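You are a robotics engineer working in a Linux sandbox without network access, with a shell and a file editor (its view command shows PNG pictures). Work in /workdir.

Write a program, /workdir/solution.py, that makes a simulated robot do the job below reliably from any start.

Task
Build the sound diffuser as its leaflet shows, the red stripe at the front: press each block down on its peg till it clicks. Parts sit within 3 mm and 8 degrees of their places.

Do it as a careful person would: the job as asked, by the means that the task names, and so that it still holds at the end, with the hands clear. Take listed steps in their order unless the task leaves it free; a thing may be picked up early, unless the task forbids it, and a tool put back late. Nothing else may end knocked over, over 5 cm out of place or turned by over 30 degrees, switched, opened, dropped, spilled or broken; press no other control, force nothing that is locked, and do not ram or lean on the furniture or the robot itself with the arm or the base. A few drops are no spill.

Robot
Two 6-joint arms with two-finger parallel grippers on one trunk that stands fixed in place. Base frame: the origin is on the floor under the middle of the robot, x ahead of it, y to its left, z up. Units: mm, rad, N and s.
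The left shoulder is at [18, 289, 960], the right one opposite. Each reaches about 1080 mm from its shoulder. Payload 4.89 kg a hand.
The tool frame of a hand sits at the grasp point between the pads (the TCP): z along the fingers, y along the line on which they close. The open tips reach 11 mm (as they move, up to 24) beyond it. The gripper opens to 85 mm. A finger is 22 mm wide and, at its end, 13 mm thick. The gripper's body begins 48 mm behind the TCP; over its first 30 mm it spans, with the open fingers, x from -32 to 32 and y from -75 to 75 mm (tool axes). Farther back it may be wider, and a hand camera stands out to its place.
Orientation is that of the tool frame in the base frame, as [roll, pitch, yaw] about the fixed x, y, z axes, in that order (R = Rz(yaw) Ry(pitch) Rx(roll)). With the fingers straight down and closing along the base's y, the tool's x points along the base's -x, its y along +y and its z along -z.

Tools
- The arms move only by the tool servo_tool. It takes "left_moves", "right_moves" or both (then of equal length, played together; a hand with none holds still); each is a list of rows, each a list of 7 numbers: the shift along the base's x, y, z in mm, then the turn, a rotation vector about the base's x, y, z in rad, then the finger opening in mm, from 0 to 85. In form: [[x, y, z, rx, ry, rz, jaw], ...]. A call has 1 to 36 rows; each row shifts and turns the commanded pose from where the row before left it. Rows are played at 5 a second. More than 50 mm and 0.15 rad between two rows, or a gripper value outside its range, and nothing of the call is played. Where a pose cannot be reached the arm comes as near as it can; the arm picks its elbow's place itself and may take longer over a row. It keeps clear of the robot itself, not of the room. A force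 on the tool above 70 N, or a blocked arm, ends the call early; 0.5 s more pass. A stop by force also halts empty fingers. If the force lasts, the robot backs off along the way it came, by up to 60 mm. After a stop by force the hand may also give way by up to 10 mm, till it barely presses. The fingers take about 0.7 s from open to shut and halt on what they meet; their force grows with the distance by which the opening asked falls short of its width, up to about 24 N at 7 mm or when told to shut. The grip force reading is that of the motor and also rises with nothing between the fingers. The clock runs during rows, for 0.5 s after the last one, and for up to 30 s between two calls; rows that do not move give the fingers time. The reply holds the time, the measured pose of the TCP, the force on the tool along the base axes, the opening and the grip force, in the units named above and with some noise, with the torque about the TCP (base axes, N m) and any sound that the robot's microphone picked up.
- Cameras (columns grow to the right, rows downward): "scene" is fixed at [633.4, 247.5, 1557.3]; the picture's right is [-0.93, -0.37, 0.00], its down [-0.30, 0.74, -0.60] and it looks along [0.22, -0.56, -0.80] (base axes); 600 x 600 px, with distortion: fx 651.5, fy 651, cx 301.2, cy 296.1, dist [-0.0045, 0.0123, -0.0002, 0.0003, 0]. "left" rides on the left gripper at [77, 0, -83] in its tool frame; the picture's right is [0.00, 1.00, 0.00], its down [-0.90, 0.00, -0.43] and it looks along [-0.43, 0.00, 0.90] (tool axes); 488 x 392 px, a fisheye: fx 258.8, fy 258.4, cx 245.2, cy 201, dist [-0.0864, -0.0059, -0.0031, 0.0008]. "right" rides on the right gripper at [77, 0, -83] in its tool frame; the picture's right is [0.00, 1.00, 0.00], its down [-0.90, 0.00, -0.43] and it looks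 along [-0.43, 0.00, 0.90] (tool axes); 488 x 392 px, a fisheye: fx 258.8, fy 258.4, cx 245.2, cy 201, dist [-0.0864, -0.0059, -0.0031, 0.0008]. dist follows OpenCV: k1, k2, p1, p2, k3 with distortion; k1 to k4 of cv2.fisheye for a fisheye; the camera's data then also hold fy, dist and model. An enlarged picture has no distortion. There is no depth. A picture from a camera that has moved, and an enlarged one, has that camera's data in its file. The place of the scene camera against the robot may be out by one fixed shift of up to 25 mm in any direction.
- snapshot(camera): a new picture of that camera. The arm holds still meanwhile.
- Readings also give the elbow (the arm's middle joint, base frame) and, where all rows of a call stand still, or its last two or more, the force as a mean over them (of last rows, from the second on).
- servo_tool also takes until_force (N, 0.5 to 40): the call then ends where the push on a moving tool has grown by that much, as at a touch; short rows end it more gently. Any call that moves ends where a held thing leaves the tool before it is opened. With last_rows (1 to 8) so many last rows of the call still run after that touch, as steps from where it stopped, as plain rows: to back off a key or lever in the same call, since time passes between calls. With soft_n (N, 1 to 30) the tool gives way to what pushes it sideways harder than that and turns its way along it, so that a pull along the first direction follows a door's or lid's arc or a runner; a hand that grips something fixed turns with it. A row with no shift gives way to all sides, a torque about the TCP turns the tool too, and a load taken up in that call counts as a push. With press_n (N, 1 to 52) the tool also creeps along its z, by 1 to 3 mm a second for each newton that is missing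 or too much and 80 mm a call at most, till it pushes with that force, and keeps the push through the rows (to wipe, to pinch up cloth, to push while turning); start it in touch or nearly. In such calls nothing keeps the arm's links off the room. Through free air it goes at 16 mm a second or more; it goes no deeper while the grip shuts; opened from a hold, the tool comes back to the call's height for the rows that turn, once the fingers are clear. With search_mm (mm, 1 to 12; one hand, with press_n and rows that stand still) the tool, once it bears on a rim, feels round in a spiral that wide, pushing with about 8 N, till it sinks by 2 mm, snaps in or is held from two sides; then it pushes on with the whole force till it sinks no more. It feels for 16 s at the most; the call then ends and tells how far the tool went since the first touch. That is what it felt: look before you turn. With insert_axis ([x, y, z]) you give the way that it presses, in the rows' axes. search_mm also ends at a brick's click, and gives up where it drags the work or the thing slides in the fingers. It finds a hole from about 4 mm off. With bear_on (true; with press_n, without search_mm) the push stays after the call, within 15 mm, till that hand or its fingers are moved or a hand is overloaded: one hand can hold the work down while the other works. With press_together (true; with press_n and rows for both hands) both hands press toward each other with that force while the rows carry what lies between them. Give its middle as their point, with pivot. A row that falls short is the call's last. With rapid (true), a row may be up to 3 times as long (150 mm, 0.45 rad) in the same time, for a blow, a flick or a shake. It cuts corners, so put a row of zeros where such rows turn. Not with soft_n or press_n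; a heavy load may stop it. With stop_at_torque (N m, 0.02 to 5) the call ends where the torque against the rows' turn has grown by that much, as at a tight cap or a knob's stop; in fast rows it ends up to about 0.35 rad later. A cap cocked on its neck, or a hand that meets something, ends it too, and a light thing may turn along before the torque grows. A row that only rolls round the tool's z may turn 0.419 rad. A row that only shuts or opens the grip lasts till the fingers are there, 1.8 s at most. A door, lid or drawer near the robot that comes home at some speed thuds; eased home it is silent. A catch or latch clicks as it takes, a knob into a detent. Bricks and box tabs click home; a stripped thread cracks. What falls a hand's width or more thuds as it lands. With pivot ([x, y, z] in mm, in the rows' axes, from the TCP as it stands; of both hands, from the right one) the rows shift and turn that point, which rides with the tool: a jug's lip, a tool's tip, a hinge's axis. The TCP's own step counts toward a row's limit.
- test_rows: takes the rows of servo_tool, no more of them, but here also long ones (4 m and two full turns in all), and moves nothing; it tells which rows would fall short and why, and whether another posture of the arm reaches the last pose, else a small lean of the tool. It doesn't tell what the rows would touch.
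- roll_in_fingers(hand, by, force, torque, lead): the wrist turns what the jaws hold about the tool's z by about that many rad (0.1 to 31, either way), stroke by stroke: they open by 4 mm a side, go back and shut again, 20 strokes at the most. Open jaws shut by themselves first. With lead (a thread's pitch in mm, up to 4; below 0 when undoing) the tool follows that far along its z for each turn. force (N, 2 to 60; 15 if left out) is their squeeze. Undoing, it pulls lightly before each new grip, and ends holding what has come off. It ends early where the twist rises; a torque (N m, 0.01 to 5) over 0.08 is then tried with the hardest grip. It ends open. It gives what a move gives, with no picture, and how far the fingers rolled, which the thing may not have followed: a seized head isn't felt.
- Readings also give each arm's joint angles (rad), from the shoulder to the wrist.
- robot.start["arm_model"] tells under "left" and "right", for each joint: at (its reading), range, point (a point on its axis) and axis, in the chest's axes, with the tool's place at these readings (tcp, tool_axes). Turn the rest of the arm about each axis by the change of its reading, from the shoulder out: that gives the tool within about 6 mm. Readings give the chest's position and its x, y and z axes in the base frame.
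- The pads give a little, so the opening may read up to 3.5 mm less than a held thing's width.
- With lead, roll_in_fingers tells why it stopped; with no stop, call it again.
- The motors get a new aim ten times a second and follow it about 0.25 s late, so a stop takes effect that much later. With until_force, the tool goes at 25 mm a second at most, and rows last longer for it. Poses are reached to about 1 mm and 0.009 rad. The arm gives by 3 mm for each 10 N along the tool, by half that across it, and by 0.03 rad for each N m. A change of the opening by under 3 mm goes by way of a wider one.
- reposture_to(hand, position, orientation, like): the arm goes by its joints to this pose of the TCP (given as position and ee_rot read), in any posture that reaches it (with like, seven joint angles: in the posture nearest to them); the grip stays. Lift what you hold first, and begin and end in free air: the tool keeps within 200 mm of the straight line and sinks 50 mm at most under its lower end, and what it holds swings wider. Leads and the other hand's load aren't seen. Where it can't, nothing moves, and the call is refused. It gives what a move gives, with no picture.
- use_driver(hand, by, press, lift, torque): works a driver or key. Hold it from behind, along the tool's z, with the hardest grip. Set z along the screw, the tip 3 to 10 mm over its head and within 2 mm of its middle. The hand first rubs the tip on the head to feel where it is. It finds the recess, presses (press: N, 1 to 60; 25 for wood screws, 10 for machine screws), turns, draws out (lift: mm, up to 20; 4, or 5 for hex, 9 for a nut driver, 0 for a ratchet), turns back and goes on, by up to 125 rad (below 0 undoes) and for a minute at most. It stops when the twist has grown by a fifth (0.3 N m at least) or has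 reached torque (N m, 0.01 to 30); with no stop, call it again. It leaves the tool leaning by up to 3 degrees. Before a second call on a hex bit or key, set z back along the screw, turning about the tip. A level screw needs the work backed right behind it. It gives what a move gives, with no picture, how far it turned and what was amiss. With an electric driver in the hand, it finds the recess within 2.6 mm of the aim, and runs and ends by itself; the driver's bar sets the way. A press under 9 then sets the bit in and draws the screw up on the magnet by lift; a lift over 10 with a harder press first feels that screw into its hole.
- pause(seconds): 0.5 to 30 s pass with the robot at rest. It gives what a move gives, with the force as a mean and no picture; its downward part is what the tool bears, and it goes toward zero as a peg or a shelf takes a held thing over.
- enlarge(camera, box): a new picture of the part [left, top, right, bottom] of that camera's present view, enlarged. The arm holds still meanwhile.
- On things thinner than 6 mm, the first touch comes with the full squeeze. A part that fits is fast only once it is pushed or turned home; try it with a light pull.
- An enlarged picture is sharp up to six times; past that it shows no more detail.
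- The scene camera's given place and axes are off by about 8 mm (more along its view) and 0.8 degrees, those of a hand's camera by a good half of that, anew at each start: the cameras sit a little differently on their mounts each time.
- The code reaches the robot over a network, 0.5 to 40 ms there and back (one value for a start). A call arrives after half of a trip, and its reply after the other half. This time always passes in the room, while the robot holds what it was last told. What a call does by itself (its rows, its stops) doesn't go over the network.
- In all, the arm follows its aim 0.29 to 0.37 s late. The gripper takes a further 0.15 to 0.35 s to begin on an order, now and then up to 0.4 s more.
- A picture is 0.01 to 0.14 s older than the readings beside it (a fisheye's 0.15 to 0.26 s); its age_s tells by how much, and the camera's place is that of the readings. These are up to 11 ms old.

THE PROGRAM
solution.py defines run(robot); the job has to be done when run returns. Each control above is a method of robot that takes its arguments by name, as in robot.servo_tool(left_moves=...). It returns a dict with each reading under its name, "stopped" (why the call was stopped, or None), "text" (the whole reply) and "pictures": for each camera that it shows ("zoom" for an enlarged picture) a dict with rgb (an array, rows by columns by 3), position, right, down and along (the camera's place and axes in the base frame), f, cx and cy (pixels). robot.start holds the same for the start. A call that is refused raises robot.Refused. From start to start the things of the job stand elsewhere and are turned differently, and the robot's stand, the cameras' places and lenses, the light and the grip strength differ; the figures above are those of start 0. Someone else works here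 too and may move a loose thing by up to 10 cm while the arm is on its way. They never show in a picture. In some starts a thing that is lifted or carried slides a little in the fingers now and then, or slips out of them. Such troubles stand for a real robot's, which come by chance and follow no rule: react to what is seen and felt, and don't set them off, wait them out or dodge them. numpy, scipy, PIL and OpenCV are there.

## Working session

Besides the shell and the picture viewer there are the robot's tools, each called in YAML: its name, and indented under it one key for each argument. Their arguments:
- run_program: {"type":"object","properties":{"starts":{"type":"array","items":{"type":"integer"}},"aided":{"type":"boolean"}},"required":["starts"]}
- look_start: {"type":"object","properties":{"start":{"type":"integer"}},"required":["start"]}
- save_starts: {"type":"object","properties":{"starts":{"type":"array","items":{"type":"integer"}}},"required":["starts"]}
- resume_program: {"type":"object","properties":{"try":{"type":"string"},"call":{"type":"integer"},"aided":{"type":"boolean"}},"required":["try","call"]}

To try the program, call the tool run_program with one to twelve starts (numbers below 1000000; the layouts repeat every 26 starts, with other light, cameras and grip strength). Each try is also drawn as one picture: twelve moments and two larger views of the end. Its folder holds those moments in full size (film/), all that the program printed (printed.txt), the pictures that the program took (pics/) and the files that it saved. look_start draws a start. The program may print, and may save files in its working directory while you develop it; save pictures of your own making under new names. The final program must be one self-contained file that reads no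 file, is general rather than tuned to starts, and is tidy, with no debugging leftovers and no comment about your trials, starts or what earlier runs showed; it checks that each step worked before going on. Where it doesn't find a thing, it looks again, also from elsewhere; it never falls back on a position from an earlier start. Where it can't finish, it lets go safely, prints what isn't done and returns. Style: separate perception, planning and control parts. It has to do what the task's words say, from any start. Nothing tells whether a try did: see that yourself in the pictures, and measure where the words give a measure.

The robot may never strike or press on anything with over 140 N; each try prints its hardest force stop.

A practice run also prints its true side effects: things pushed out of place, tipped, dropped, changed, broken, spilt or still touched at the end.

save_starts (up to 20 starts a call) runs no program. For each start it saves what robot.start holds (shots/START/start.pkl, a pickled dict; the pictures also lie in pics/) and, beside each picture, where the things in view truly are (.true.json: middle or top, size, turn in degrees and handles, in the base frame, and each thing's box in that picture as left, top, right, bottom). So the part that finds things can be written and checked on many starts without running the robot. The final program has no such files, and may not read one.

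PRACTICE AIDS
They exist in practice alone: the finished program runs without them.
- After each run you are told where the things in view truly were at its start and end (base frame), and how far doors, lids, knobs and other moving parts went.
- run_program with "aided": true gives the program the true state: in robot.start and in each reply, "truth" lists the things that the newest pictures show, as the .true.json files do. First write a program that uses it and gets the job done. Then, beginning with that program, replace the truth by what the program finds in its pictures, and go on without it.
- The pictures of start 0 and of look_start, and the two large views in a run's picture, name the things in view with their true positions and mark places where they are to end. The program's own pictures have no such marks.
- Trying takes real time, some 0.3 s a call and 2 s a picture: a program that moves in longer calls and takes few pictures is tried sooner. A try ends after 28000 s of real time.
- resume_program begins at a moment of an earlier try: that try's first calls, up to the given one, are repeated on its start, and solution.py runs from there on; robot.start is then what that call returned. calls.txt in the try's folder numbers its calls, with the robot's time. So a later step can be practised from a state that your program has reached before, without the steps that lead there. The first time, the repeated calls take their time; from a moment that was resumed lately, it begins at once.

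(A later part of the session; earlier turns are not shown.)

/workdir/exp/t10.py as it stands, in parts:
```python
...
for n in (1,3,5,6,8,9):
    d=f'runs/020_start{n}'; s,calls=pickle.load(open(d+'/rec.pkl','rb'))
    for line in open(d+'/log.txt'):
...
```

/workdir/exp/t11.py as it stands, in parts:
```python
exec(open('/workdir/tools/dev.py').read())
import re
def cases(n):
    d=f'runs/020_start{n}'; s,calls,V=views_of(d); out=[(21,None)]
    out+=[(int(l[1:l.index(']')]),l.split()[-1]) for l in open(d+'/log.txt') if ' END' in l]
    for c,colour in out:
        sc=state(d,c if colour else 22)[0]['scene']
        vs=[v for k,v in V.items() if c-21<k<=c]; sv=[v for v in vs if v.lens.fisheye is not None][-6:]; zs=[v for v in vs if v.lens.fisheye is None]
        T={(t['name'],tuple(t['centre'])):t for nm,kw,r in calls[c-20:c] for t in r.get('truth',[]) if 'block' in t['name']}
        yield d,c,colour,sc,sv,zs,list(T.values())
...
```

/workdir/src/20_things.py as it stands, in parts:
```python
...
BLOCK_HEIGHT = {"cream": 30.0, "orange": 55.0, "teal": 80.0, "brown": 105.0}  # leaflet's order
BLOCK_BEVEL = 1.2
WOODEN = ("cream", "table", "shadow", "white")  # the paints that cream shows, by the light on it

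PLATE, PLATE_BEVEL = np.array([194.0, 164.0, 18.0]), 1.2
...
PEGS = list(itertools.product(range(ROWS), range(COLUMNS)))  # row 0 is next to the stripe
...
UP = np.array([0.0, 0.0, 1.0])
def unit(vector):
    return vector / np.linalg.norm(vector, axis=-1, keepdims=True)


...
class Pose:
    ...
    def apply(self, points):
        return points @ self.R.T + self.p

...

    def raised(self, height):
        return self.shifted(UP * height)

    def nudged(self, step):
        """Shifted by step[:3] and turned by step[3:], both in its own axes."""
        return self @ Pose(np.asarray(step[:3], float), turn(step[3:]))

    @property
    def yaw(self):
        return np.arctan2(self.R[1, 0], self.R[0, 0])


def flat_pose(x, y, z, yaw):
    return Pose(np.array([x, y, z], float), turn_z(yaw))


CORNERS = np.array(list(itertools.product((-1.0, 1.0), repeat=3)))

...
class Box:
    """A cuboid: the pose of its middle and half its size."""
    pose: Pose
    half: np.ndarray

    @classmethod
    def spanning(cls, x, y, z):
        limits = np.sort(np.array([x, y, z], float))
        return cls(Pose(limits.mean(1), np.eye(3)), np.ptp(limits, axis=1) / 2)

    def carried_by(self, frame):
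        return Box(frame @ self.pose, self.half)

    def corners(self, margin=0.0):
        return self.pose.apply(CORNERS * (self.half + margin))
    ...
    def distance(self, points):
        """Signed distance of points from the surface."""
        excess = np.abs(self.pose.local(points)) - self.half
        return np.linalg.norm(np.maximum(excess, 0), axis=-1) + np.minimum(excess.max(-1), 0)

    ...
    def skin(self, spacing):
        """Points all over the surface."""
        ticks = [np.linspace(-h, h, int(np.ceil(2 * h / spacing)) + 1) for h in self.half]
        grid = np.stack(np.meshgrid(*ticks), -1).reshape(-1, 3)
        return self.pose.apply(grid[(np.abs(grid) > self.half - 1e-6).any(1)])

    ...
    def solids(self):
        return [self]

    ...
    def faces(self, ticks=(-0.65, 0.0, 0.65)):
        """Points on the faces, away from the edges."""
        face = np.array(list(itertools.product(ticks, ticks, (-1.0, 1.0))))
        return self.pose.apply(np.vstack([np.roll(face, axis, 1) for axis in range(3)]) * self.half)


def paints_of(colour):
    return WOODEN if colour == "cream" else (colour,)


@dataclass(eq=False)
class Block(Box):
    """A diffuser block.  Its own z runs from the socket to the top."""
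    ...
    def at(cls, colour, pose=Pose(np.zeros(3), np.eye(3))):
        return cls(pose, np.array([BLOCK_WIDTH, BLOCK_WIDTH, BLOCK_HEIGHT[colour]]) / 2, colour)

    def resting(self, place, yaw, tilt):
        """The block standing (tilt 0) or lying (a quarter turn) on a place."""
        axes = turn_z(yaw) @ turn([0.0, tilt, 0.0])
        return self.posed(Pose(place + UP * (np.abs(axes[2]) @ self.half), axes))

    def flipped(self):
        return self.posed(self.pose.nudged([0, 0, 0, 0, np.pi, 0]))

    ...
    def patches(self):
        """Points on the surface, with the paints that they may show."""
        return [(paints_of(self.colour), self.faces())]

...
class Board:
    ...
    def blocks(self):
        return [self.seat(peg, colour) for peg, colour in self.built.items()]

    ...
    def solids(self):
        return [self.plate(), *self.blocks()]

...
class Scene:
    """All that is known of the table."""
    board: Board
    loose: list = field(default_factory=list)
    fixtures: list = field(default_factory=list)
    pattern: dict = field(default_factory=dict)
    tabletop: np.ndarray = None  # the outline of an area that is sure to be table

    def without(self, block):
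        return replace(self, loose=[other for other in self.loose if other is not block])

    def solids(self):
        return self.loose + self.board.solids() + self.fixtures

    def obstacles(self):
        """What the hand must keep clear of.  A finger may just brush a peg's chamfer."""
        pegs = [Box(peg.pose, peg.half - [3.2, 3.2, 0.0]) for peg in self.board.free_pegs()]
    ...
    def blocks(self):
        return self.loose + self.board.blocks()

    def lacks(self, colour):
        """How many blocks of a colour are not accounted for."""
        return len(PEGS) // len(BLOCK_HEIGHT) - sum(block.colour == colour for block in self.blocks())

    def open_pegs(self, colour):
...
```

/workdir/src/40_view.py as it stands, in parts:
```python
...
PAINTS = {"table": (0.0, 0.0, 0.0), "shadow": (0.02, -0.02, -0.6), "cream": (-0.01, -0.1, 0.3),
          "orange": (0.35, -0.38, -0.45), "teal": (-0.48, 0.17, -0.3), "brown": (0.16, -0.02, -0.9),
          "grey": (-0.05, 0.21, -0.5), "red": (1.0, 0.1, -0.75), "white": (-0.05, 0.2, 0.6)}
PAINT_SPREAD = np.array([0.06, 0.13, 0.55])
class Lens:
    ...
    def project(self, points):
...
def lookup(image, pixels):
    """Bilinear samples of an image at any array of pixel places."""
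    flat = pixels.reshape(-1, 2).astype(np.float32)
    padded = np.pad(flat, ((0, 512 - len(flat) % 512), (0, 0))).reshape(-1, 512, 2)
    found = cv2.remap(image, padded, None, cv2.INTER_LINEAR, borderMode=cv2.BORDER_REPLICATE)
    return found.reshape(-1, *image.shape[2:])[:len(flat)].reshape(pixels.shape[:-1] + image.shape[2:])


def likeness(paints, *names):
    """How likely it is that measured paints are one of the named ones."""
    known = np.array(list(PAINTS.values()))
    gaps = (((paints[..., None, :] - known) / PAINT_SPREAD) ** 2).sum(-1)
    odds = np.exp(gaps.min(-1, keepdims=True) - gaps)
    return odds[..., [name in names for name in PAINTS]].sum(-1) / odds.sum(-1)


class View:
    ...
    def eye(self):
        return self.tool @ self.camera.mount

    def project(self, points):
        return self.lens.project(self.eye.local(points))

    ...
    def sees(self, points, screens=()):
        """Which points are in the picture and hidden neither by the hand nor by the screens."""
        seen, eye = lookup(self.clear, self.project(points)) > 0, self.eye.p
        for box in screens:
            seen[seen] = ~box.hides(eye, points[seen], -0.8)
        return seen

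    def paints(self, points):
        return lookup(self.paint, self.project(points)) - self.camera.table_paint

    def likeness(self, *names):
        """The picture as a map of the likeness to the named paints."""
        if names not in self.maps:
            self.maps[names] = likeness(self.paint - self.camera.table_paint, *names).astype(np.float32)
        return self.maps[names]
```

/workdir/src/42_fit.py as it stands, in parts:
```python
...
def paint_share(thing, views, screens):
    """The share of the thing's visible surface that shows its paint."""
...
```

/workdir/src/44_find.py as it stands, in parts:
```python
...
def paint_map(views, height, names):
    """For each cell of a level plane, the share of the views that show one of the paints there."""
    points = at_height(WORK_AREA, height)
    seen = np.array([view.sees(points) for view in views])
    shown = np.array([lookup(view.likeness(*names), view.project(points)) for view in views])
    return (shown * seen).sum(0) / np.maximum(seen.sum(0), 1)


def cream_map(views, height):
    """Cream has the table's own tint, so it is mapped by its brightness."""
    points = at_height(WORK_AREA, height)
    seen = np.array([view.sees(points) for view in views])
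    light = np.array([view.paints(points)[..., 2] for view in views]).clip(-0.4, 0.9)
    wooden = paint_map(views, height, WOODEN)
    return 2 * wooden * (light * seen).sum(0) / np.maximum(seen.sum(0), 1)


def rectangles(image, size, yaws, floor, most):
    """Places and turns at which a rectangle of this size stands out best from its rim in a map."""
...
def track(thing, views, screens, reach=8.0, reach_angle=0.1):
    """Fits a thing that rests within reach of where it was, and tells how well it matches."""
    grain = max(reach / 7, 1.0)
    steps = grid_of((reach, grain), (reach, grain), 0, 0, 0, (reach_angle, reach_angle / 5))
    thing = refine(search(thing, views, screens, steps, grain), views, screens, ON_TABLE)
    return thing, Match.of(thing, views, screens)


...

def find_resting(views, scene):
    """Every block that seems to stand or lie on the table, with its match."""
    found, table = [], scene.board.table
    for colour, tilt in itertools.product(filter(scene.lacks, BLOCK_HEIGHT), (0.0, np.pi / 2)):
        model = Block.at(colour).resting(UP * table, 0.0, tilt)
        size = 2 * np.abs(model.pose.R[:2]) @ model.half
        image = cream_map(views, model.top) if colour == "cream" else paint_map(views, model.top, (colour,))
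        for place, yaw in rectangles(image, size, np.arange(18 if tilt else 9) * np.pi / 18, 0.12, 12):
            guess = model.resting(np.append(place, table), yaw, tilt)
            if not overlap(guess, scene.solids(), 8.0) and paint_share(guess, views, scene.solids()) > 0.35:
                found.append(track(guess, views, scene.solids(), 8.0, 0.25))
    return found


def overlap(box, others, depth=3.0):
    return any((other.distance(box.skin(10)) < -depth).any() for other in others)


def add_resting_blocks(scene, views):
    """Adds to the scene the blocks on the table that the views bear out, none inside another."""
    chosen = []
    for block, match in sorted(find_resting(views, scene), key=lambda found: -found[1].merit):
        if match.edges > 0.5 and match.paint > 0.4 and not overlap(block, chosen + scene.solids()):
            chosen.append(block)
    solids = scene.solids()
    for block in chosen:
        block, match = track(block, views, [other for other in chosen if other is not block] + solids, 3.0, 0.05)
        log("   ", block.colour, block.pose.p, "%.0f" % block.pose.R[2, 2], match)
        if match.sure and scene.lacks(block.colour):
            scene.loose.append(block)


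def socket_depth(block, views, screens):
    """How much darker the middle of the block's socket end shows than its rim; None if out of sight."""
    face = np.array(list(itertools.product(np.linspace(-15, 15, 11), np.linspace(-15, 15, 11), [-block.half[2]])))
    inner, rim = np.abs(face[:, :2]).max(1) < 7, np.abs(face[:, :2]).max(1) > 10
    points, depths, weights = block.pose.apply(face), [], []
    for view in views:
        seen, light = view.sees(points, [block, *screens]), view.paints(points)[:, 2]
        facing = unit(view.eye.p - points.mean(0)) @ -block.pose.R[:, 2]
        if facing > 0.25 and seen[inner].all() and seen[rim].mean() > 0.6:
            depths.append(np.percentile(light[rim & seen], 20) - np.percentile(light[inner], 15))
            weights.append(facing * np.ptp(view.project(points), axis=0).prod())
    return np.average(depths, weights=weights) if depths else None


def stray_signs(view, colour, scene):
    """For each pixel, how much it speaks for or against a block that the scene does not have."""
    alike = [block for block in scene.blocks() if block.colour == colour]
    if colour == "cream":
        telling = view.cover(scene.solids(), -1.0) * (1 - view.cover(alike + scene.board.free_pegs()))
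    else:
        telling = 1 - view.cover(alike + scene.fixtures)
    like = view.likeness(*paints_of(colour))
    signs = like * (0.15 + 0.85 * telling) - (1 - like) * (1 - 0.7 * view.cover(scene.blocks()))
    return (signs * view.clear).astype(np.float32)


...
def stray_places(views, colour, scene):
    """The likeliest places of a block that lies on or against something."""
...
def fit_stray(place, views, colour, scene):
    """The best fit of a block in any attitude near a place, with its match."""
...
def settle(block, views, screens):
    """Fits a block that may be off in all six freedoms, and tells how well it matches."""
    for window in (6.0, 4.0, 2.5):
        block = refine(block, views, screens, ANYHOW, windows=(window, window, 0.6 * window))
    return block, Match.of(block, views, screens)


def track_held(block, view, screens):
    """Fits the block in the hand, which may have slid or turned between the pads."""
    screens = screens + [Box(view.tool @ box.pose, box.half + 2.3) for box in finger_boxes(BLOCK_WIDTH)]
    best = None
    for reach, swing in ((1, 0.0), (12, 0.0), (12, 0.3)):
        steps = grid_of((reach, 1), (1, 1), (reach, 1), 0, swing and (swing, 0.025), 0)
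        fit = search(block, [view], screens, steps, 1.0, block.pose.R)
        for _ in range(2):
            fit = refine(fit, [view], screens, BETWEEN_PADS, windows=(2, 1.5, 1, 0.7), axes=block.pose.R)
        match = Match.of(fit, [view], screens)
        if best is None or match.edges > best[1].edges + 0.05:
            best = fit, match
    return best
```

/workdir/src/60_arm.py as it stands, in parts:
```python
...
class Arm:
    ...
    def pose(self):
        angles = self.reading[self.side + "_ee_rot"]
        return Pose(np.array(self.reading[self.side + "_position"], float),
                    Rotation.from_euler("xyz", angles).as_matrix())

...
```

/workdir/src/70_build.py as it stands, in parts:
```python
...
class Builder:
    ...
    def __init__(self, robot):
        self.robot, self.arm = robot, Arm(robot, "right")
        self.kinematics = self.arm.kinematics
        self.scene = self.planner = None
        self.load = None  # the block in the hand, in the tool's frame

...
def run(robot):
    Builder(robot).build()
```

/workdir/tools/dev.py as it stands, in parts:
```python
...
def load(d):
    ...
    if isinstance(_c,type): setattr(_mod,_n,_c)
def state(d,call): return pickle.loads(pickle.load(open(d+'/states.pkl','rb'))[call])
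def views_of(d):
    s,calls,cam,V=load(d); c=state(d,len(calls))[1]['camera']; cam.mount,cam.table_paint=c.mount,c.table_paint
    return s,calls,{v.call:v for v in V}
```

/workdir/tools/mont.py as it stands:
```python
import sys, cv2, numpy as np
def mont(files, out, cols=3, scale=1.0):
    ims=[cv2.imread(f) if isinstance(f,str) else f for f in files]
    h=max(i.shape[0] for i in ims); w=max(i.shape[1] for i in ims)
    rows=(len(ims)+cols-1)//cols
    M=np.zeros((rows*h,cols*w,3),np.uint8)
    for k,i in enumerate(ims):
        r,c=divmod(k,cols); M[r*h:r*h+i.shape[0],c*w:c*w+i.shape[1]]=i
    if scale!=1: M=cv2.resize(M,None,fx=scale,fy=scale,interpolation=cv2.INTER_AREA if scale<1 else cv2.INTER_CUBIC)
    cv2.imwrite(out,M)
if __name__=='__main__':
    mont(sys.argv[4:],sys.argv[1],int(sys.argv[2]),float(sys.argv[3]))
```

View /workdir/view/a.png

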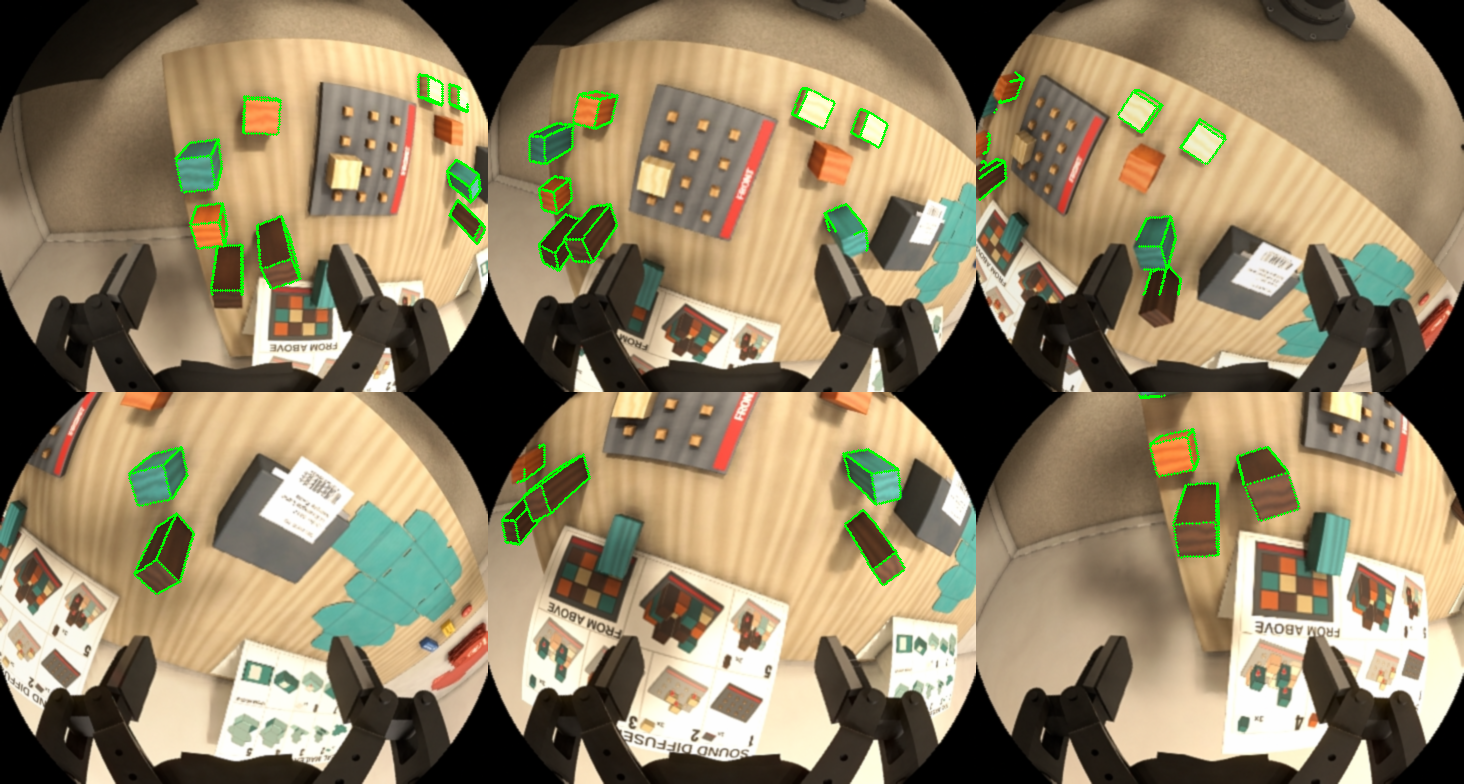

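```bash
cd /workdir && cat > exp/t13.py <<'EOF'
exec(open('/workdir/exp/t11.py').read().split("if __name__")[0])
for d,c,col,sc,sv,zs,T in cases(6):
    if c!=114: continue
    table=sc.board.table; sc.loose=[]
    ims=[]
    for colour in ('orange','cream'):
        model=Block.at(colour).resting(UP*table,0,0)
        im=cream_map(sv,model.top) if colour=='cream' else paint_map(sv,model.top,(colour,))
        t0=time.time(); R=rectangles(im,(40,40),np.arange(9)*np.pi/18,0.12,12); print(time.time()-t0,[(p,round(y,2)) for p,y in R])
        ims.append(cv2.resize((im.clip(0,1)*255).astype('uint8'),None,fx=2,fy=2))
    cv2.imwrite('view/a.png',np.hstack(ims))
    g=Block.at('orange').resting(np.array([756,-144,table]),0.7,0)
    for r in ((8,.25),(12,.4),(12,.8)):
        t0=time.time(); b,m=track(g,sv,sc.solids(),*r); print(b.pose.p,b.pose.yaw,m,time.time()-t0)
EOF
python3 exp/t13.py
```

```text
0.16406893730163574 [(array([ 885., -549.]), np.float64(0.0)), (array([ 738., -468.]), np.float64(0.0)), (array([1095., -384.]), np.float64(0.17)), (array([1044., -420.]), np.float64(0.17)), (array([ 753., -156.]), np.float64(0.0)), (array([1113., -276.]), np.float64(0.35)), (array([1122., -495.]), np.float64(0.52)), (array([ 738., -438.]), np.float64(0.0)), (array([ 855., -543.]), np.float64(1.4)), (array([ 750., -186.]), np.float64(0.0)), (array([ 723., -411.]), np.float64(0.52)), (array([ 735., -132.]), np.float64(0.0))]
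0.17517900466918945 [(array([ 693., -177.]), np.float64(1.4)), (array([690., -84.]), np.float64(0.0)), (array([ 825., -360.]), np.float64(0.52)), (array([1068., -321.]), np.float64(0.87)), (array([1029., -483.]), np.float64(0.7)), (array([1095., -216.]), np.float64(1.05)), (array([816., 120.]), np.float64(0.0)), (array([942.,  69.]), np.float64(1.22)), (array([1092., -339.]), np.float64(1.05)), (array([1110., -189.]), np.float64(1.05)), (array([1077., -240.]), np.float64(0.87)), (array([ 480., -147.]), np.float64(0.7))]
[ 751.31 -143.31  769.24] 0.547290362922301 M(0.54 0.63 475) 0.22726845741271973
[ 751.91 -139.07  769.24] 0.29601088170878914 M(0.51 0.65 478) 0.21645569801330566
[ 753.54 -132.39  769.24] 0.18976395253426567 M(0.51 0.59 487) 0.22447514533996582
```

View /workdir/view/a.png

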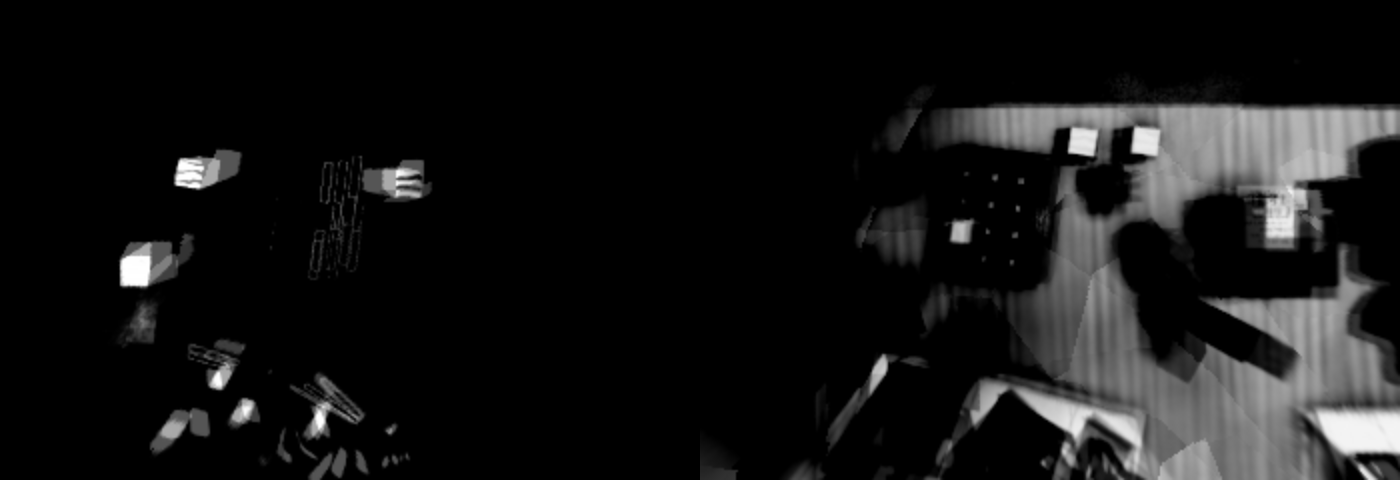

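```bash
cd /workdir && cat > exp/t14.py <<'EOF'
exec(open('/workdir/tools/dev.py').read())
import collections
S=collections.defaultdict(list)
for d in sorted(glob.glob('runs/020_*')+glob.glob('runs/018_*')):
    s,calls,V=views_of(d); st=pickle.load(open(d+'/states.pkl','rb'))
    sc=[x for x in (pickle.loads(st[k])[0]['scene'] for k in sorted(st)[:30]) if x][0]
    sv=[v for k,v in V.items() if k<22 and v.lens.fisheye is not None][:6]
    out=[]
    for col in BLOCK_HEIGHT:
        rgb=[];P=[]
        for b in sc.loose:
            if b.colour!=col: continue
            pts=b.faces(np.linspace(-.7,.7,7))
            for v in sv:
                p=pts[v.sees(pts,sc.solids())]; rgb.append(lookup(v.rgb,v.project(p))); P.append(v.paints(p))
        rgb=np.vstack(rgb);P=np.vstack(P); L=likeness(P,*paints_of(col)); bad=L<.5
        S[col].append(np.c_[P,rgb,L])
        out.append('%s %.2f'%(col,bad.mean())+(' %s %s'%(np.median(P[bad],0),np.median(rgb[bad],0).round()) if bad.mean()>.06 else ''))
    print(d[5:],sv[0].camera.table_paint,' | '.join(out))
pickle.dump(S,open('exp/paints.pkl','wb'))
im=np.full((700,1000,3),255,'uint8')
for col,c in zip(BLOCK_HEIGHT,((120,200,220),(0,120,255),(150,150,0),(30,50,90))):
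    A=np.vstack(S[col])[::5]
    for a in A: cv2.circle(im,(int(500+a[0]*600),int(300-a[1]*400)),1,c,-1)
for n,p in PAINTS.items(): cv2.circle(im,(int(500+p[0]*600),int(300-p[1]*400)),5,(255,0,0),2); cv2.putText(im,n,(int(508+p[0]*600),int(300-p[1]*400)),0,.5,(255,0,0))
cv2.imwrite('view/a.png',im)
EOF
python3 exp/t14.py
```

```text
018_start0 [ 0.07 -0.29  4.73] cream 0.00 | orange 0.08 [ 0.22 -0.17 -0.47] [104.  63.  38.] | teal 0.10 [-0.17  0.02 -0.59] [58. 56. 40.] | brown 0.11 [ 0.05 -0.04 -0.82] [49. 43. 29.]
018_start14 [ 0.07 -0.32  4.73] cream 0.00 | orange 0.14 [ 0.21 -0.13 -0.21] [133.  84.  51.] | teal 0.07 [-0.21  0.12 -0.67] [46. 50. 40.] | brown 0.14 [ 0.05 -0.   -0.55] [75. 58. 41.]
018_start2 [ 0.12 -0.33  4.82] cream 0.02 | orange 0.05 | teal 0.13 [-0.16  0.03 -0.47] [71. 70. 50.] | brown 0.07 [ 0.08 -0.04 -0.7 ] [80. 54. 36.]
018_start21 [ 0.08 -0.31  4.71] cream 0.00 | orange 0.07 [ 0.21 -0.15 -0.51] [94. 59. 35.] | teal 0.12 [-0.19  0.04 -0.48] [57. 61. 45.] | brown 0.16 [ 0.07 -0.04 -0.44] [87. 65. 43.]
018_start4 [ 0.09 -0.32  4.83] cream 0.00 | orange 0.10 [ 0.22 -0.15 -0.35] [129.  80.  54.] | teal 0.14 [-0.2   0.08 -0.19] [95. 96. 74.] | brown 0.05
018_start7 [ 0.07 -0.32  4.79] cream 0.00 | orange 0.09 [ 0.21 -0.15 -0.36] [123.  76.  44.] | teal 0.16 [-0.18  0.08 -0.36] [74. 76. 58.] | brown 0.12 [ 0.06 -0.03 -0.51] [88. 65. 43.]
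020_start1 [ 0.08 -0.3   4.69] cream 0.00 | orange 0.09 [ 0.22 -0.16 -0.27] [128.  75.  46.] | teal 0.11 [-0.21  0.09 -0.4 ] [61. 66. 53.] | brown 0.03
020_start3 [ 0.09 -0.29  4.7 ] cream 0.00 | orange 0.04 | teal 0.09 [-0.2   0.08 -0.48] [56. 60. 48.] | brown 0.07 [ 0.07 -0.02 -0.81] [61. 41. 27.]
020_start5 [ 0.1  -0.33  4.76] cream 0.00 | orange 0.07 [ 0.22 -0.16 -0.37] [121.  72.  42.] | teal 0.09 [-0.2   0.08 -0.5 ] [62. 62. 50.] | brown 0.10 [ 0.05 -0.01 -0.36] [100.  74.  52.]
020_start6 [ 0.07 -0.28  5.07] cream 0.04 | orange 0.05 | teal 0.08 [-0.17  0.03 -0.47] [90. 92. 70.] | brown 0.09 [ 0.05 -0.06 -0.39] [130. 103.  72.]
020_start8 [ 0.13 -0.35  4.68] cream 0.00 | orange 0.05 | teal 0.11 [-0.19  0.08 -0.33] [72. 70. 51.] | brown 0.09 [ 0.07  0.06 -0.68] [67. 47. 32.]
020_start9 [ 0.06 -0.37  4.7 ] cream 0.00 | orange 0.10 [ 0.2  -0.16 -0.43] [101.  65.  34.] | teal 0.14 [-0.2   0.06 -0.41] [65. 65. 44.] | brown 0.18 [ 0.05 -0.02 -0.58] [70. 54. 33.]
```

View /workdir/view/a.png

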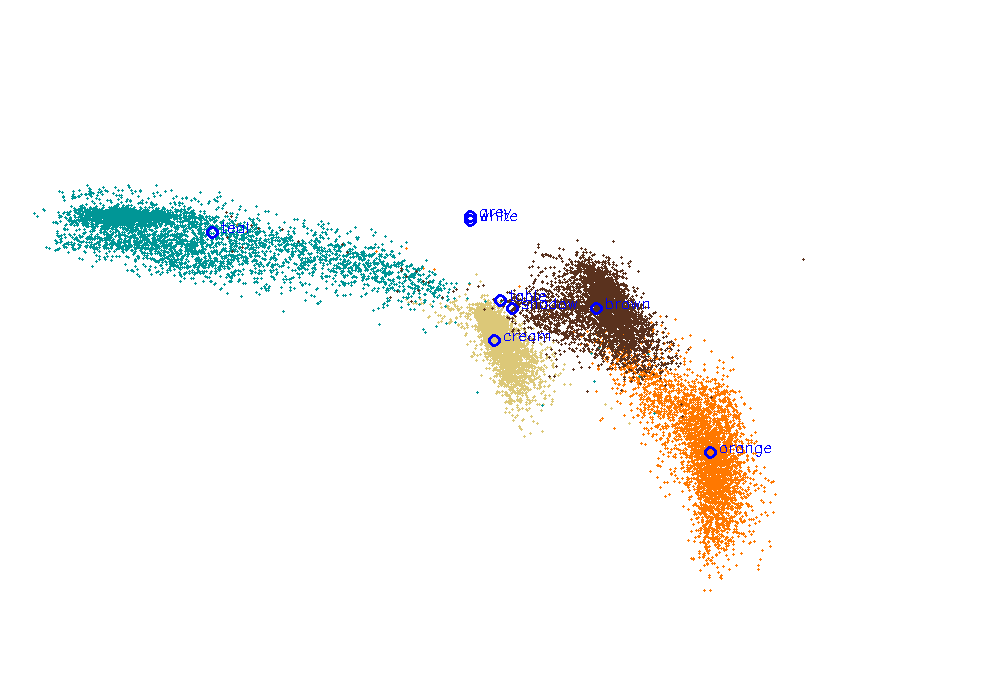

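```bash
cd /workdir && cat > exp/t13.py <<'EOF'
exec(open('/workdir/exp/t11.py').read().split("if __name__")[0])
for d,c,col,sc,sv,zs,T in cases(6):
    if c!=114: continue
    pts=np.array([[756+x,-138+y,797.] for x in np.linspace(-15,15,11) for y in (-10,0,10)])
    for v in sv[:3]:
        P=v.paints(pts); L=likeness(P,'orange'); print((L<.5).mean(),P[L<.5][:4],lookup(v.rgb,v.project(pts))[L<.5][:2])
S=pickle.load(open('exp/paints.pkl','rb'))
for col in ('orange','brown'):
    A=np.vstack(S[col]); A=A[(A[:,0]>.14)&(A[:,0]<.28)&(A[:,1]<-.05)]; print(col,len(A),np.percentile(A[:,2],[1,10,25,50,75,90,99]))
EOF
python3 exp/t13.py
```

```text
0.8484848484848485 [[ 0.19 -0.28  0.04]
 [ 0.13 -0.23  0.12]
 [ 0.16 -0.25  0.09]
 [ 0.13 -0.25  0.12]] [[251.49 158.72  87.11]
 [252.08 171.92  99.86]]
0.42424242424242425 [[ 0.2  -0.21  0.06]
 [ 0.21 -0.22  0.05]
 [ 0.19 -0.21  0.07]
 [ 0.16 -0.18  0.11]] [[254.85 162.47  96.48]
 [254.48 159.52  93.34]]
0.12121212121212122 [[ 0.19 -0.22  0.02]
 [ 0.21 -0.24 -0.02]
 [ 0.22 -0.24 -0.02]
 [ 0.2  -0.25 -0.01]] [[240.65 154.5   90.24]
 [240.39 149.02  84.8 ]]
orange 2533 [-1.04 -0.72 -0.55 -0.37 -0.18 -0.04  0.13]
brown 5298 [-1.58 -1.38 -1.26 -1.13 -0.99 -0.86 -0.66]
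```

```bash
cd /workdir && grep -l "pop" runs/*/log.txt runs/*/printed.txt 2>/dev/null; grep -B9 -A3 "pop" runs/018_*/log.txt | grep -v "home\|others" | cut -c1-190; cat runs/019_start2/log.txt | tail -32 | cut -c1-170
```

```text
runs/018_start2/log.txt
runs/012_start2/printed.txt
runs/018_start2/log.txt-[206]   passed [ 0.59  0.28 16.6 ] [-3.48  1.17  2.97] [-0.41  0.09 -0.34]
runs/018_start2/log.txt-[207]   peg True [ 0.29 -0.22  4.4 ] [-0.93  3.72  2.96] [-1.72  0.38 -0.34]
runs/018_start2/log.txt-[208] heard snap
runs/018_start2/log.txt-[208] stopped stopped in row 10 (right hand): the force on the tool changed by as much as was asked; the commanded pose now  [-0.7 -0.8  0.2]
runs/018_start2/log.txt-[208]   press [-0.01  0.08  0.7 ] [-0.7 -0.8  0.2]
runs/018_start2/log.txt:[209] heard pop
runs/018_start2/log.txt-[212] take teal [ 889.99 -443.12  780.69] [-0.27 -0.19  0.  ] M(1.00 0.61 112) lean 0.00 58.0 (1, 3)
[209] open [ 685.8 -303.9  856.4] [-0.47 -0.65 -0.05] [-0.02, 0.01, -0.01] None 44.7
[210] shut [ 685.9 -303.8  856.5] [ 0.09 -0.04 -0.12] [0.01, -0.01, -0.02] None 39.6
[211] heard snap
[211] stopped stopped in row 7 (right hand): the force on the tool changed by as much as was asked; the commanded pose now l [-3.1 -0.4  1.5]
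[211] press [ 685.2 -303.5  855.1] [-3.1 -0.4  1.5] [-0.06, -0.17, -0.04] snap 39.6
[212] preload [ 685.3 -303.6  855.1] [-4.05  1.41  4.52] [-0.07, -0.17, -0.03] None 39.6
[213] open [ 685.2 -303.5  855.1] [-0.41  0.12  0.35] [0.0, -0.01, 0.03] None 44.9
[214] shut [ 684.8 -303.5  855.3] [-1.5   0.87  0.32] [0.04, 0.0, -0.01] None 39.8
[215] x [ 685.4 -303.4  855.3] [-6.52  1.49  4.8 ] [-0.02, -0.03, -0.04] None 39.8
[216] x [ 686.7 -303.3  855.1] [-7.13  0.83  5.95] [0.0, 0.03, -0.07] None 39.8
[217] x [ 688.5 -303.3  855.2] [-5.97  0.99  5.54] [0.0, 0.05, -0.17] None 39.8
[218] back [ 687.1 -303.3  855. ] [4.38 1.34 3.39] [-0.03, 0.12, 0.03] None 39.8
[219] stopped stopped in row 7 (right hand): the force on the tool changed by as much as was asked; the commanded pose now l [ 0.6 -1.5  0.8]
[219] press [ 687.5 -303.4  854.9] [ 0.6 -1.5  0.8] [0.02, -0.01, 0.06] None 39.8
[220] pull [ 687.6 -303.5  855.4] [ 0.38 -0.2  -0.08] [0.0, 0.01, 0.06] None 39.8
[221] pull [ 687.9 -303.5  856.3] [ 0.52 -0.38 -1.59] [0.13, 0.11, 0.01] None 39.8
[222] pull [ 687.7 -303.6  856.8] [ 0.32  0.   -1.97] [0.18, 0.17, 0.02] None 39.8
[223] pull [ 687.7 -303.3  858. ] [-0.34  0.42 -5.23] [0.26, 0.21, -0.04] None 39.8
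[224] pull [ 687.7 -303.3  858.2] [ 0.07 -0.15 -5.75] [0.26, 0.21, -0.04] None 39.8
[224] real 25 cpu 0
```

```bash
cd /workdir && grep -n -B8 -A10 "pop" runs/012_start2/printed.txt | cut -c1-170 | head -60; sed -n '/def experiment/,$p' runs/012_start2/solution.py | head -60
```

```text
1-a 62.8 [825.6, -320.4, 914.7] [3.14, 0.0, 1.56] F [-0.1, 0.2, -3.7] T [-0.06, 0.02, 0.0] o 39.9 40.9 None {}
2:b 65.4 [810.3, -320.3, 805.1] [3.131, -0.004, 1.557] F [-0.1, -0.7, 1.7] T [0.02, 0.06, 0.03] o 39.9 41.1 stopped in row 1 (right hand): the force on the tool changed b
```

```bash
cd /workdir && cp -r src exp/src_before_rewrite && python3 - <<'EOF'
import re
def sub(path, old, new):
    s=open(path).read(); assert s.count(old)==1,(path,old,s.count(old)); open(path,'w').write(s.replace(old,new))
T='src/20_things.py'
sub(T,'''WOODEN = ("cream", "table", "shadow", "white")  # the paints that cream shows, by the light on it
''','''SHADES = {"cream": ("cream", "table", "shadow", "white"), "orange": ("orange", "amber"),
          "teal": ("teal",), "brown": ("brown",)}  # the paints that a colour shows, by the light on it
''')
sub(T,'''def paints_of(colour):
    return WOODEN if colour == "cream" else (colour,)


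''','')
sub(T,'paints_of(self.colour)','SHADES[self.colour]')
sub(T,'''    tabletop: np.ndarray = None  # the outline of an area that is sure to be table
''','''    tabletop: np.ndarray = None  # the outline of an area that is sure to be table
    load: Block = None  # the block in the hand, in the tool's frame
''')
sub(T,'''        return len(PEGS) // len(BLOCK_HEIGHT) - sum(block.colour == colour for block in self.blocks())
''','''        known = self.blocks() + ([self.load] if self.load else [])
        return len(PEGS) // len(BLOCK_HEIGHT) - sum(block.colour == colour for block in known)

    def lacking(self):
        return [colour for colour in BLOCK_HEIGHT if self.lacks(colour) > 0]

    def stands(self, block):
        return block.upright and block.bottom < self.board.table + 5
''')
V='src/40_view.py'
sub(V,'''          "orange": (0.35, -0.38, -0.45), "teal": (-0.48, 0.17, -0.3), "brown": (0.16, -0.02, -0.9),
          "grey": (-0.05, 0.21, -0.5), "red": (1.0, 0.1, -0.75), "white": (-0.05, 0.2, 0.6)}''',
'''          "orange": (0.35, -0.38, -0.45), "amber": (0.22, -0.22, -0.05), "teal": (-0.48, 0.17, -0.3),
          "brown": (0.16, -0.02, -0.9), "grey": (-0.05, 0.21, -0.5), "red": (1.0, 0.1, -0.75),
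          "white": (-0.05, 0.2, 0.6)}''')
F='src/44_find.py'
sub(F,'paint_map(views, height, WOODEN)','paint_map(views, height, SHADES["cream"])')
sub(F,'view.likeness(*paints_of(colour))','view.likeness(*SHADES[colour])')
s=open(F).read()
a,b=s.index('def find_resting'),s.index('def stray_signs')
s=s[:a]+'''def overlap(box, others, depth=3.0):
    points = box.skin(10)
    return any((other.distance(points) < -depth).any() for other in others)


def resting_guesses(views, colour, table):
    """Blocks of a colour, standing or lying, wherever the views hint at one."""
    for tilt in (0.0, np.pi / 2):
        model = Block.at(colour).resting(UP * table, 0.0, tilt)
        size = 2 * np.abs(model.pose.R[:2]) @ model.half
        image = cream_map(views, model.top) if colour == "cream" else paint_map(views, model.top, SHADES[colour])
        for place, yaw in rectangles(image, size, np.arange(18 if tilt else 9) * np.pi / 18, 0.12, 12):
            yield model.resting(np.append(place, table), yaw, tilt)


def add_resting_blocks(scene, views):
    """Adds to the scene the blocks on the table that the views bear out, none inside another."""
    doubtful = []
    for colour in reversed(scene.lacking()):
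        for guess in resting_guesses(views, colour, scene.board.table):
            if overlap(guess, scene.solids(), 8.0) or paint_share(guess, views, scene.solids()) < 0.35:
                continue
            block, match = track(guess, views, scene.solids(), 10.0, 0.25)
            if match.clear and not overlap(block, scene.solids()):
                log("   ", block.colour, block.pose.p, "%.0f" % block.pose.R[2, 2], match)
                scene.loose.append(block)
            elif match.edges > 0.5:
                doubtful.append(block)
            if not scene.lacks(colour):
                break
    fits = [track(block, views, scene.solids(), 6.0, 0.1) for block in doubtful if scene.lacks(block.colour)]
    for block, match in sorted(fits, key=lambda fit: -fit[1].merit):
        log("   ", block.colour, block.pose.p, "%.0f" % block.pose.R[2, 2], "doubt", match)
        if match.sure and scene.lacks(block.colour) and not overlap(block, scene.solids()):
            scene.loose.append(block)


def confirm_blocks(scene, views):
    """Keeps in the scene only those loose blocks that the views show where they were."""
    fits = [track(block, views, scene.without(block).solids(), 5.0, 0.1) for block in scene.loose]
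    scene.loose = [block for block, match in fits if match.clear]


def socket_sign(block, views, screens):
    """Above zero if the block's socket end shows a dark middle, below if it is plain, zero if out of sight."""
    face = np.array(list(itertools.product(np.linspace(-15, 15, 11), np.linspace(-15, 15, 11), [-block.half[2]])))
    inner, rim = np.abs(face[:, :2]).max(1) < 7, np.abs(face[:, :2]).max(1) > 10
    points, outward, depths, weights = block.pose.apply(face), -block.pose.R[:, 2], [], []
    for view in views:
        seen, light = view.sees(points, [block, *screens]), view.paints(points)[:, 2]
        facing = unit(view.eye.p - points.mean(0)) @ outward
        if facing > 0.25 and seen[inner].all() and seen[rim].mean() > 0.6:
            depths.append(np.percentile(light[rim & seen], 20) - np.percentile(light[inner], 15))
            weights.append(facing * np.ptp(view.project(points), axis=0).prod())
    return np.average(depths, weights=weights) - 0.06 - 0.1 * max(outward[2], 0.0) if depths else 0.0


def oriented(block, views, screens):
    """The block, end for end if the views show that its socket is at the other end."""
    log("    socket", block.colour, *("%.2f" % socket_sign(end, views, screens) for end in (block, block.flipped())))
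    return max((block, block.flipped()), key=lambda end: socket_sign(end, views, screens))


'''+s[b:]
open(F,'w').write(s)
sub('src/42_fit.py','''    @classmethod
    def of(cls, thing''','''    @property
    def clear(self):
        return self.sure and self.edges > 0.8

    @property
    def refuted(self):
        return self.edges < 0.5 and self.sight > 40

    @classmethod
    def of(cls, thing''')
EOF
cat > exp/t11.py <<'EOF'
exec(open('/workdir/tools/dev.py').read())
def cases(n):
    d=f'runs/020_start{n}'; s,calls,V=views_of(d); out=[(21,None)]
    out+=[(int(l[1:l.index(']')]),l.split()[-1]) for l in open(d+'/log.txt') if ' END' in l]
    for c,colour in out:
        own,arm=state(d,c if colour else 22); sc=own['scene']; sc.kin=arm['kinematics']
        vs=[v for k,v in V.items() if c-21<k<=c]; sv=[v for v in vs if v.lens.fisheye is not None][-6:]; zs=[v for v in vs if v.lens.fisheye is None]
        T={(t['name'],tuple(t['centre'])):t for nm,kw,r in calls[c-20:c] for t in r.get('truth',[]) if 'block' in t['name']}
        yield d,c,colour,sc,sv,zs,list(T.values())
if __name__=='__main__':
  LOG=[]
  def log(*a): LOG.append(a)
  for n in map(int,sys.argv[1:]):
    for d,c,colour,sc,sv,zs,T in cases(n):
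        sc.loose=[]; LOG.clear(); t0=time.time(); add_resting_blocks(sc,sv); t1=time.time()
        print(n,c,colour,'found',len(sc.blocks()),'%.0fs'%(t1-t0),'doubt',[(a[1],a[-1]) for a in LOG if 'doubt' in a[-2:-1]][:4])
        for k in sc.lacking():
            b,m=fit_stray(stray_places(sv,k,sc)[0],sv,k,sc); print('   stray',k,m)
            if m.sure: sc.loose.append(b)
        for i,b in enumerate(sc.loose):
            t=min((t for t in T if t['name'].startswith(b.colour)),key=lambda t:np.linalg.norm(b.pose.p-t['centre'])); e=np.linalg.norm(b.pose.p-t['centre'])
            b=sc.loose[i]=oriented(b,sv+zs,sc.without(b).solids())
            if e>3.5 or (t.get('tilt',0)>5)==b.upright: print('     BAD',b.colour,b.pose.p,'err %.1f'%e,'tilt',t.get('tilt',0),'R22 %.0f'%b.pose.R[2,2],LOG[-1])
        pickle.dump(sc,open(f'exp/scene_{n}_{c}.pkl','wb'))
EOF
(python3 exp/t11.py 1 3 5 > /tmp/a.txt 2>&1 &); python3 exp/t11.py 6 8 9; sleep 5; cat /tmp/a.txt
```

```text
6 21 None found 12 13s doubt []
6 114 teal found 11 19s doubt [('brown', M(0.91 0.76 540)), ('teal', M(0.65 0.79 580)), ('teal', M(0.63 0.79 467)), ('teal', M(0.61 0.53 598))]
   stray teal M(0.97 0.78 588)
6 145 orange found 11 19s doubt [('teal', M(0.64 0.79 456)), ('teal', M(0.65 0.76 568)), ('teal', M(0.65 0.53 592)), ('teal', M(0.91 0.00 59))]
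   stray teal M(0.98 0.79 574)
8 21 None found 12 14s doubt [('brown', M(0.90 0.90 567)), ('brown', M(0.56 0.28 150))]
8 52 teal found 12 17s doubt [('brown', M(0.92 0.90 568)), ('brown', M(0.61 0.37 306))]
8 83 orange found 12 17s doubt [('brown', M(0.92 0.91 567)), ('brown', M(0.63 0.25 149))]
8 114 brown found 12 15s doubt []
9 21 None found 12 17s doubt [('brown', M(0.82 0.82 533)), ('brown', M(0.52 0.72 449)), ('brown', M(0.63 0.38 199)), ('brown', M(0.53 0.43 522))]
9 52 orange found 11 13s doubt [('orange', M(0.61 0.75 270)), ('orange', M(0.49 0.63 283)), ('orange', M(0.91 0.00 69))]
   stray orange M(0.96 0.94 340)
9 83 brown found 11 14s doubt [('orange', M(0.62 0.76 270)), ('orange', M(0.51 0.64 283))]
   stray orange M(0.96 0.93 340)
9 113 teal found 11 20s doubt [('cream', M(0.77 1.00 215)), ('cream', M(0.77 1.00 177)), ('cream', M(0.69 1.00 174)), ('cream', M(0.60 1.00 236))]
   stray orange M(0.88 0.86 340)
1 21 None found 12 12s doubt []
1 51 brown found 12 14s doubt []
1 82 cream found 12 16s doubt []
1 113 teal found 12 19s doubt []
3 21 None found 12 13s doubt []
3 96 cream found 12 12s doubt []
3 127 brown found 12 15s doubt []
3 158 teal found 12 15s doubt []
5 21 None found 12 22s doubt [('brown', M(0.94 0.87 473)), ('cream', M(0.78 1.00 297)), ('cream', M(0.56 1.00 297)), ('cream', M(0.60 0.92 236))]
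5 160 orange found 12 15s doubt [('brown', M(0.90 0.86 486)), ('brown', M(0.60 0.50 350)), ('brown', M(0.63 0.40 451)), ('brown', M(0.68 0.34 138))]
5 191 brown found 12 12s doubt []
```

```bash
cd /workdir && cat > exp/t13.py <<'EOF'
exec(open('/workdir/exp/t11.py').read().split("if __name__")[0])
import cProfile,pstats
d,c,col,sc,sv,zs,T=next(cases(6)); sc.loose=[]
cProfile.run('add_resting_blocks(sc,sv)','/tmp/p'); pstats.Stats('/tmp/p').sort_stats('cumtime').print_stats(22)
EOF
python3 exp/t13.py | cut -c1-140 | tail -28
```

```text
   Ordered by: cumulative time
   List reduced from 216 to 22 due to restriction <22>

   ncalls  tottime  percall  cumtime  percall filename:lineno(function)
        1    0.000    0.000   12.566   12.566 {built-in method builtins.exec}
        1    0.000    0.000   12.565   12.565 <string>:1(<module>)
        1    0.001    0.001   12.565   12.565 /workdir/src/44_find.py:158(add_resting_blocks)
       16    0.001    0.000    9.053    0.566 /workdir/src/44_find.py:148(resting_guesses)
        4    0.005    0.001    8.070    2.018 /workdir/src/44_find.py:12(paint_map)
       24    0.129    0.005    7.158    0.298 /workdir/src/40_view.py:108(likeness)
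      168    4.378    0.026    7.045    0.042 /workdir/src/40_view.py:64(likeness)
       12    0.001    0.000    3.332    0.278 /workdir/src/44_find.py:62(track)
    18818    3.216    0.000    3.216    0.000 {method 'reduce' of 'numpy.ufunc' objects}
        1    0.001    0.001    2.595    2.595 /workdir/src/44_find.py:20(cream_map)
     1958    0.005    0.000    2.244    0.001 {method 'sum' of 'numpy.ndarray' objects}
       12    0.048    0.004    2.008    0.167 /workdir/src/42_fit.py:68(refine)
      432    0.058    0.000    1.739    0.004 /workdir/src/42_fit.py:7(__init__)
      606    0.110    0.000    1.507    0.002 /workdir/src/40_view.py:98(sees)
     2940    0.016    0.000    1.462    0.000 /workdir/src/40_view.py:87(project)
     2940    0.961    0.000    1.170    0.000 /workdir/src/40_view.py:24(project)
      412    0.294    0.001    0.834    0.002 /workdir/src/42_fit.py:24(contrast)
      360    0.042    0.000    0.774    0.002 /workdir/src/42_fit.py:34(misses)
       12    0.099    0.008    0.726    0.061 /workdir/src/42_fit.py:55(search)
        4    0.161    0.040    0.703    0.176 /workdir/src/44_find.py:29(rectangles)
     2016    0.046    0.000    0.648    0.000 /workdir/src/40_view.py:56(lookup)
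```

```bash
cd /workdir && python3 - <<'EOF'
def sub(path, old, new):
    s=open(path).read(); assert s.count(old)==1,(path,old,s.count(old)); open(path,'w').write(s.replace(old,new))
V='src/40_view.py'
sub(V,'''    known = np.array(list(PAINTS.values()))
    gaps = (((paints[..., None, :] - known) / PAINT_SPREAD) ** 2).sum(-1)
    odds = np.exp(gaps.min(-1, keepdims=True) - gaps)
    return odds[..., [name in names for name in PAINTS]].sum(-1) / odds.sum(-1)
''','''    known = np.array(list(PAINTS.values())) / PAINT_SPREAD
    gaps = (known ** 2).sum(1, keepdims=True) - 2 * known @ (paints.reshape(-1, 3) / PAINT_SPREAD).T
    odds = np.exp(gaps.min(0) - gaps)
    return (odds[[name in names for name in PAINTS]].sum(0) / odds.sum(0)).reshape(paints.shape[:-1])
''')
F='src/44_find.py'
s=open(F).read()
a,b=s.index('def add_resting_blocks'),s.index('def confirm_blocks')
s=s[:a]+'''def add_resting_blocks(scene, views):
    """Adds to the scene the blocks on the table that the views show clearly; gives the doubtful ones."""
    doubtful = []
    for colour in reversed(scene.lacking()):
        for guess in resting_guesses(views, colour, scene.board.table):
            if overlap(guess, scene.solids(), 8.0) or paint_share(guess, views, scene.solids()) < 0.35:
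                continue
            block, match = track(guess, views, scene.solids(), 10.0, 0.25)
            if match.clear and not overlap(block, scene.solids()):
                log("   ", block.colour, block.pose.p, "%.0f" % block.pose.R[2, 2], match)
                scene.loose.append(block)
            elif match.edges > 0.45:
                doubtful.append(block)
            if not scene.lacks(colour):
                break
    return doubtful


'''+s[b:]
a=s.index('def track_held')
s=s[:a]+'''def suspects(doubtful, views, colour, scene):
    """Blocks that may be the missing ones of a colour, the likeliest first and none inside another."""
    fits = [track(block, views, scene.solids(), 10.0, 0.2) for block in doubtful if block.colour == colour]
    fits += [fit_stray(place, views, colour, scene) for place in stray_places(views, colour, scene)]
    found = []
    for block, match in sorted(fits, key=lambda fit: -fit[1].merit):
        log("    suspect", block.colour, block.pose.p, "%.2f" % block.pose.R[2, 2], match)
        if match.edges > 0.55 and match.paint > 0.4 and not overlap(block, found + scene.solids(), 6.0):
            found.append(block)
    return found


def fit_closely(block, views, scene):
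    """The best fit of a suspected block to close views: at rest on the table if it can be, else anyhow."""
    table, height = scene.board.table, abs(block.pose.R[2, 2])
    side = block.pose.R[:, np.argmin(np.abs(block.pose.R[2, :2])) if height > 0.7 else 2]
    resting = block.resting(np.append(block.pose.p[:2], table), np.arctan2(side[1], side[0]), (height < 0.7) * np.pi / 2)
    fits = [track(resting, views, scene.solids(), 10.0, 0.2)]
    if fits[0][1].edges < 0.85:
        fits += [settle(block, views, scene.solids()), fit_stray(block.pose.p, views, block.colour, scene)]
    return max(fits, key=lambda fit: fit[1].merit + 0.04 * (fit is fits[0]))


'''+s[a:]
open(F,'w').write(s)
EOF
python3 exp/t13.py | cut -c1-140 | tail -28 | head -8
```

```text
   Ordered by: cumulative time
   List reduced from 216 to 22 due to restriction <22>

   ncalls  tottime  percall  cumtime  percall filename:lineno(function)
        1    0.000    0.000    5.950    5.950 {built-in method builtins.exec}
        1    0.000    0.000    5.950    5.950 <string>:1(<module>)
        1    0.001    0.001    5.950    5.950 /workdir/src/44_find.py:158(add_resting_blocks)
       12    0.001    0.000    3.285    0.274 /workdir/src/44_find.py:62(track)
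```

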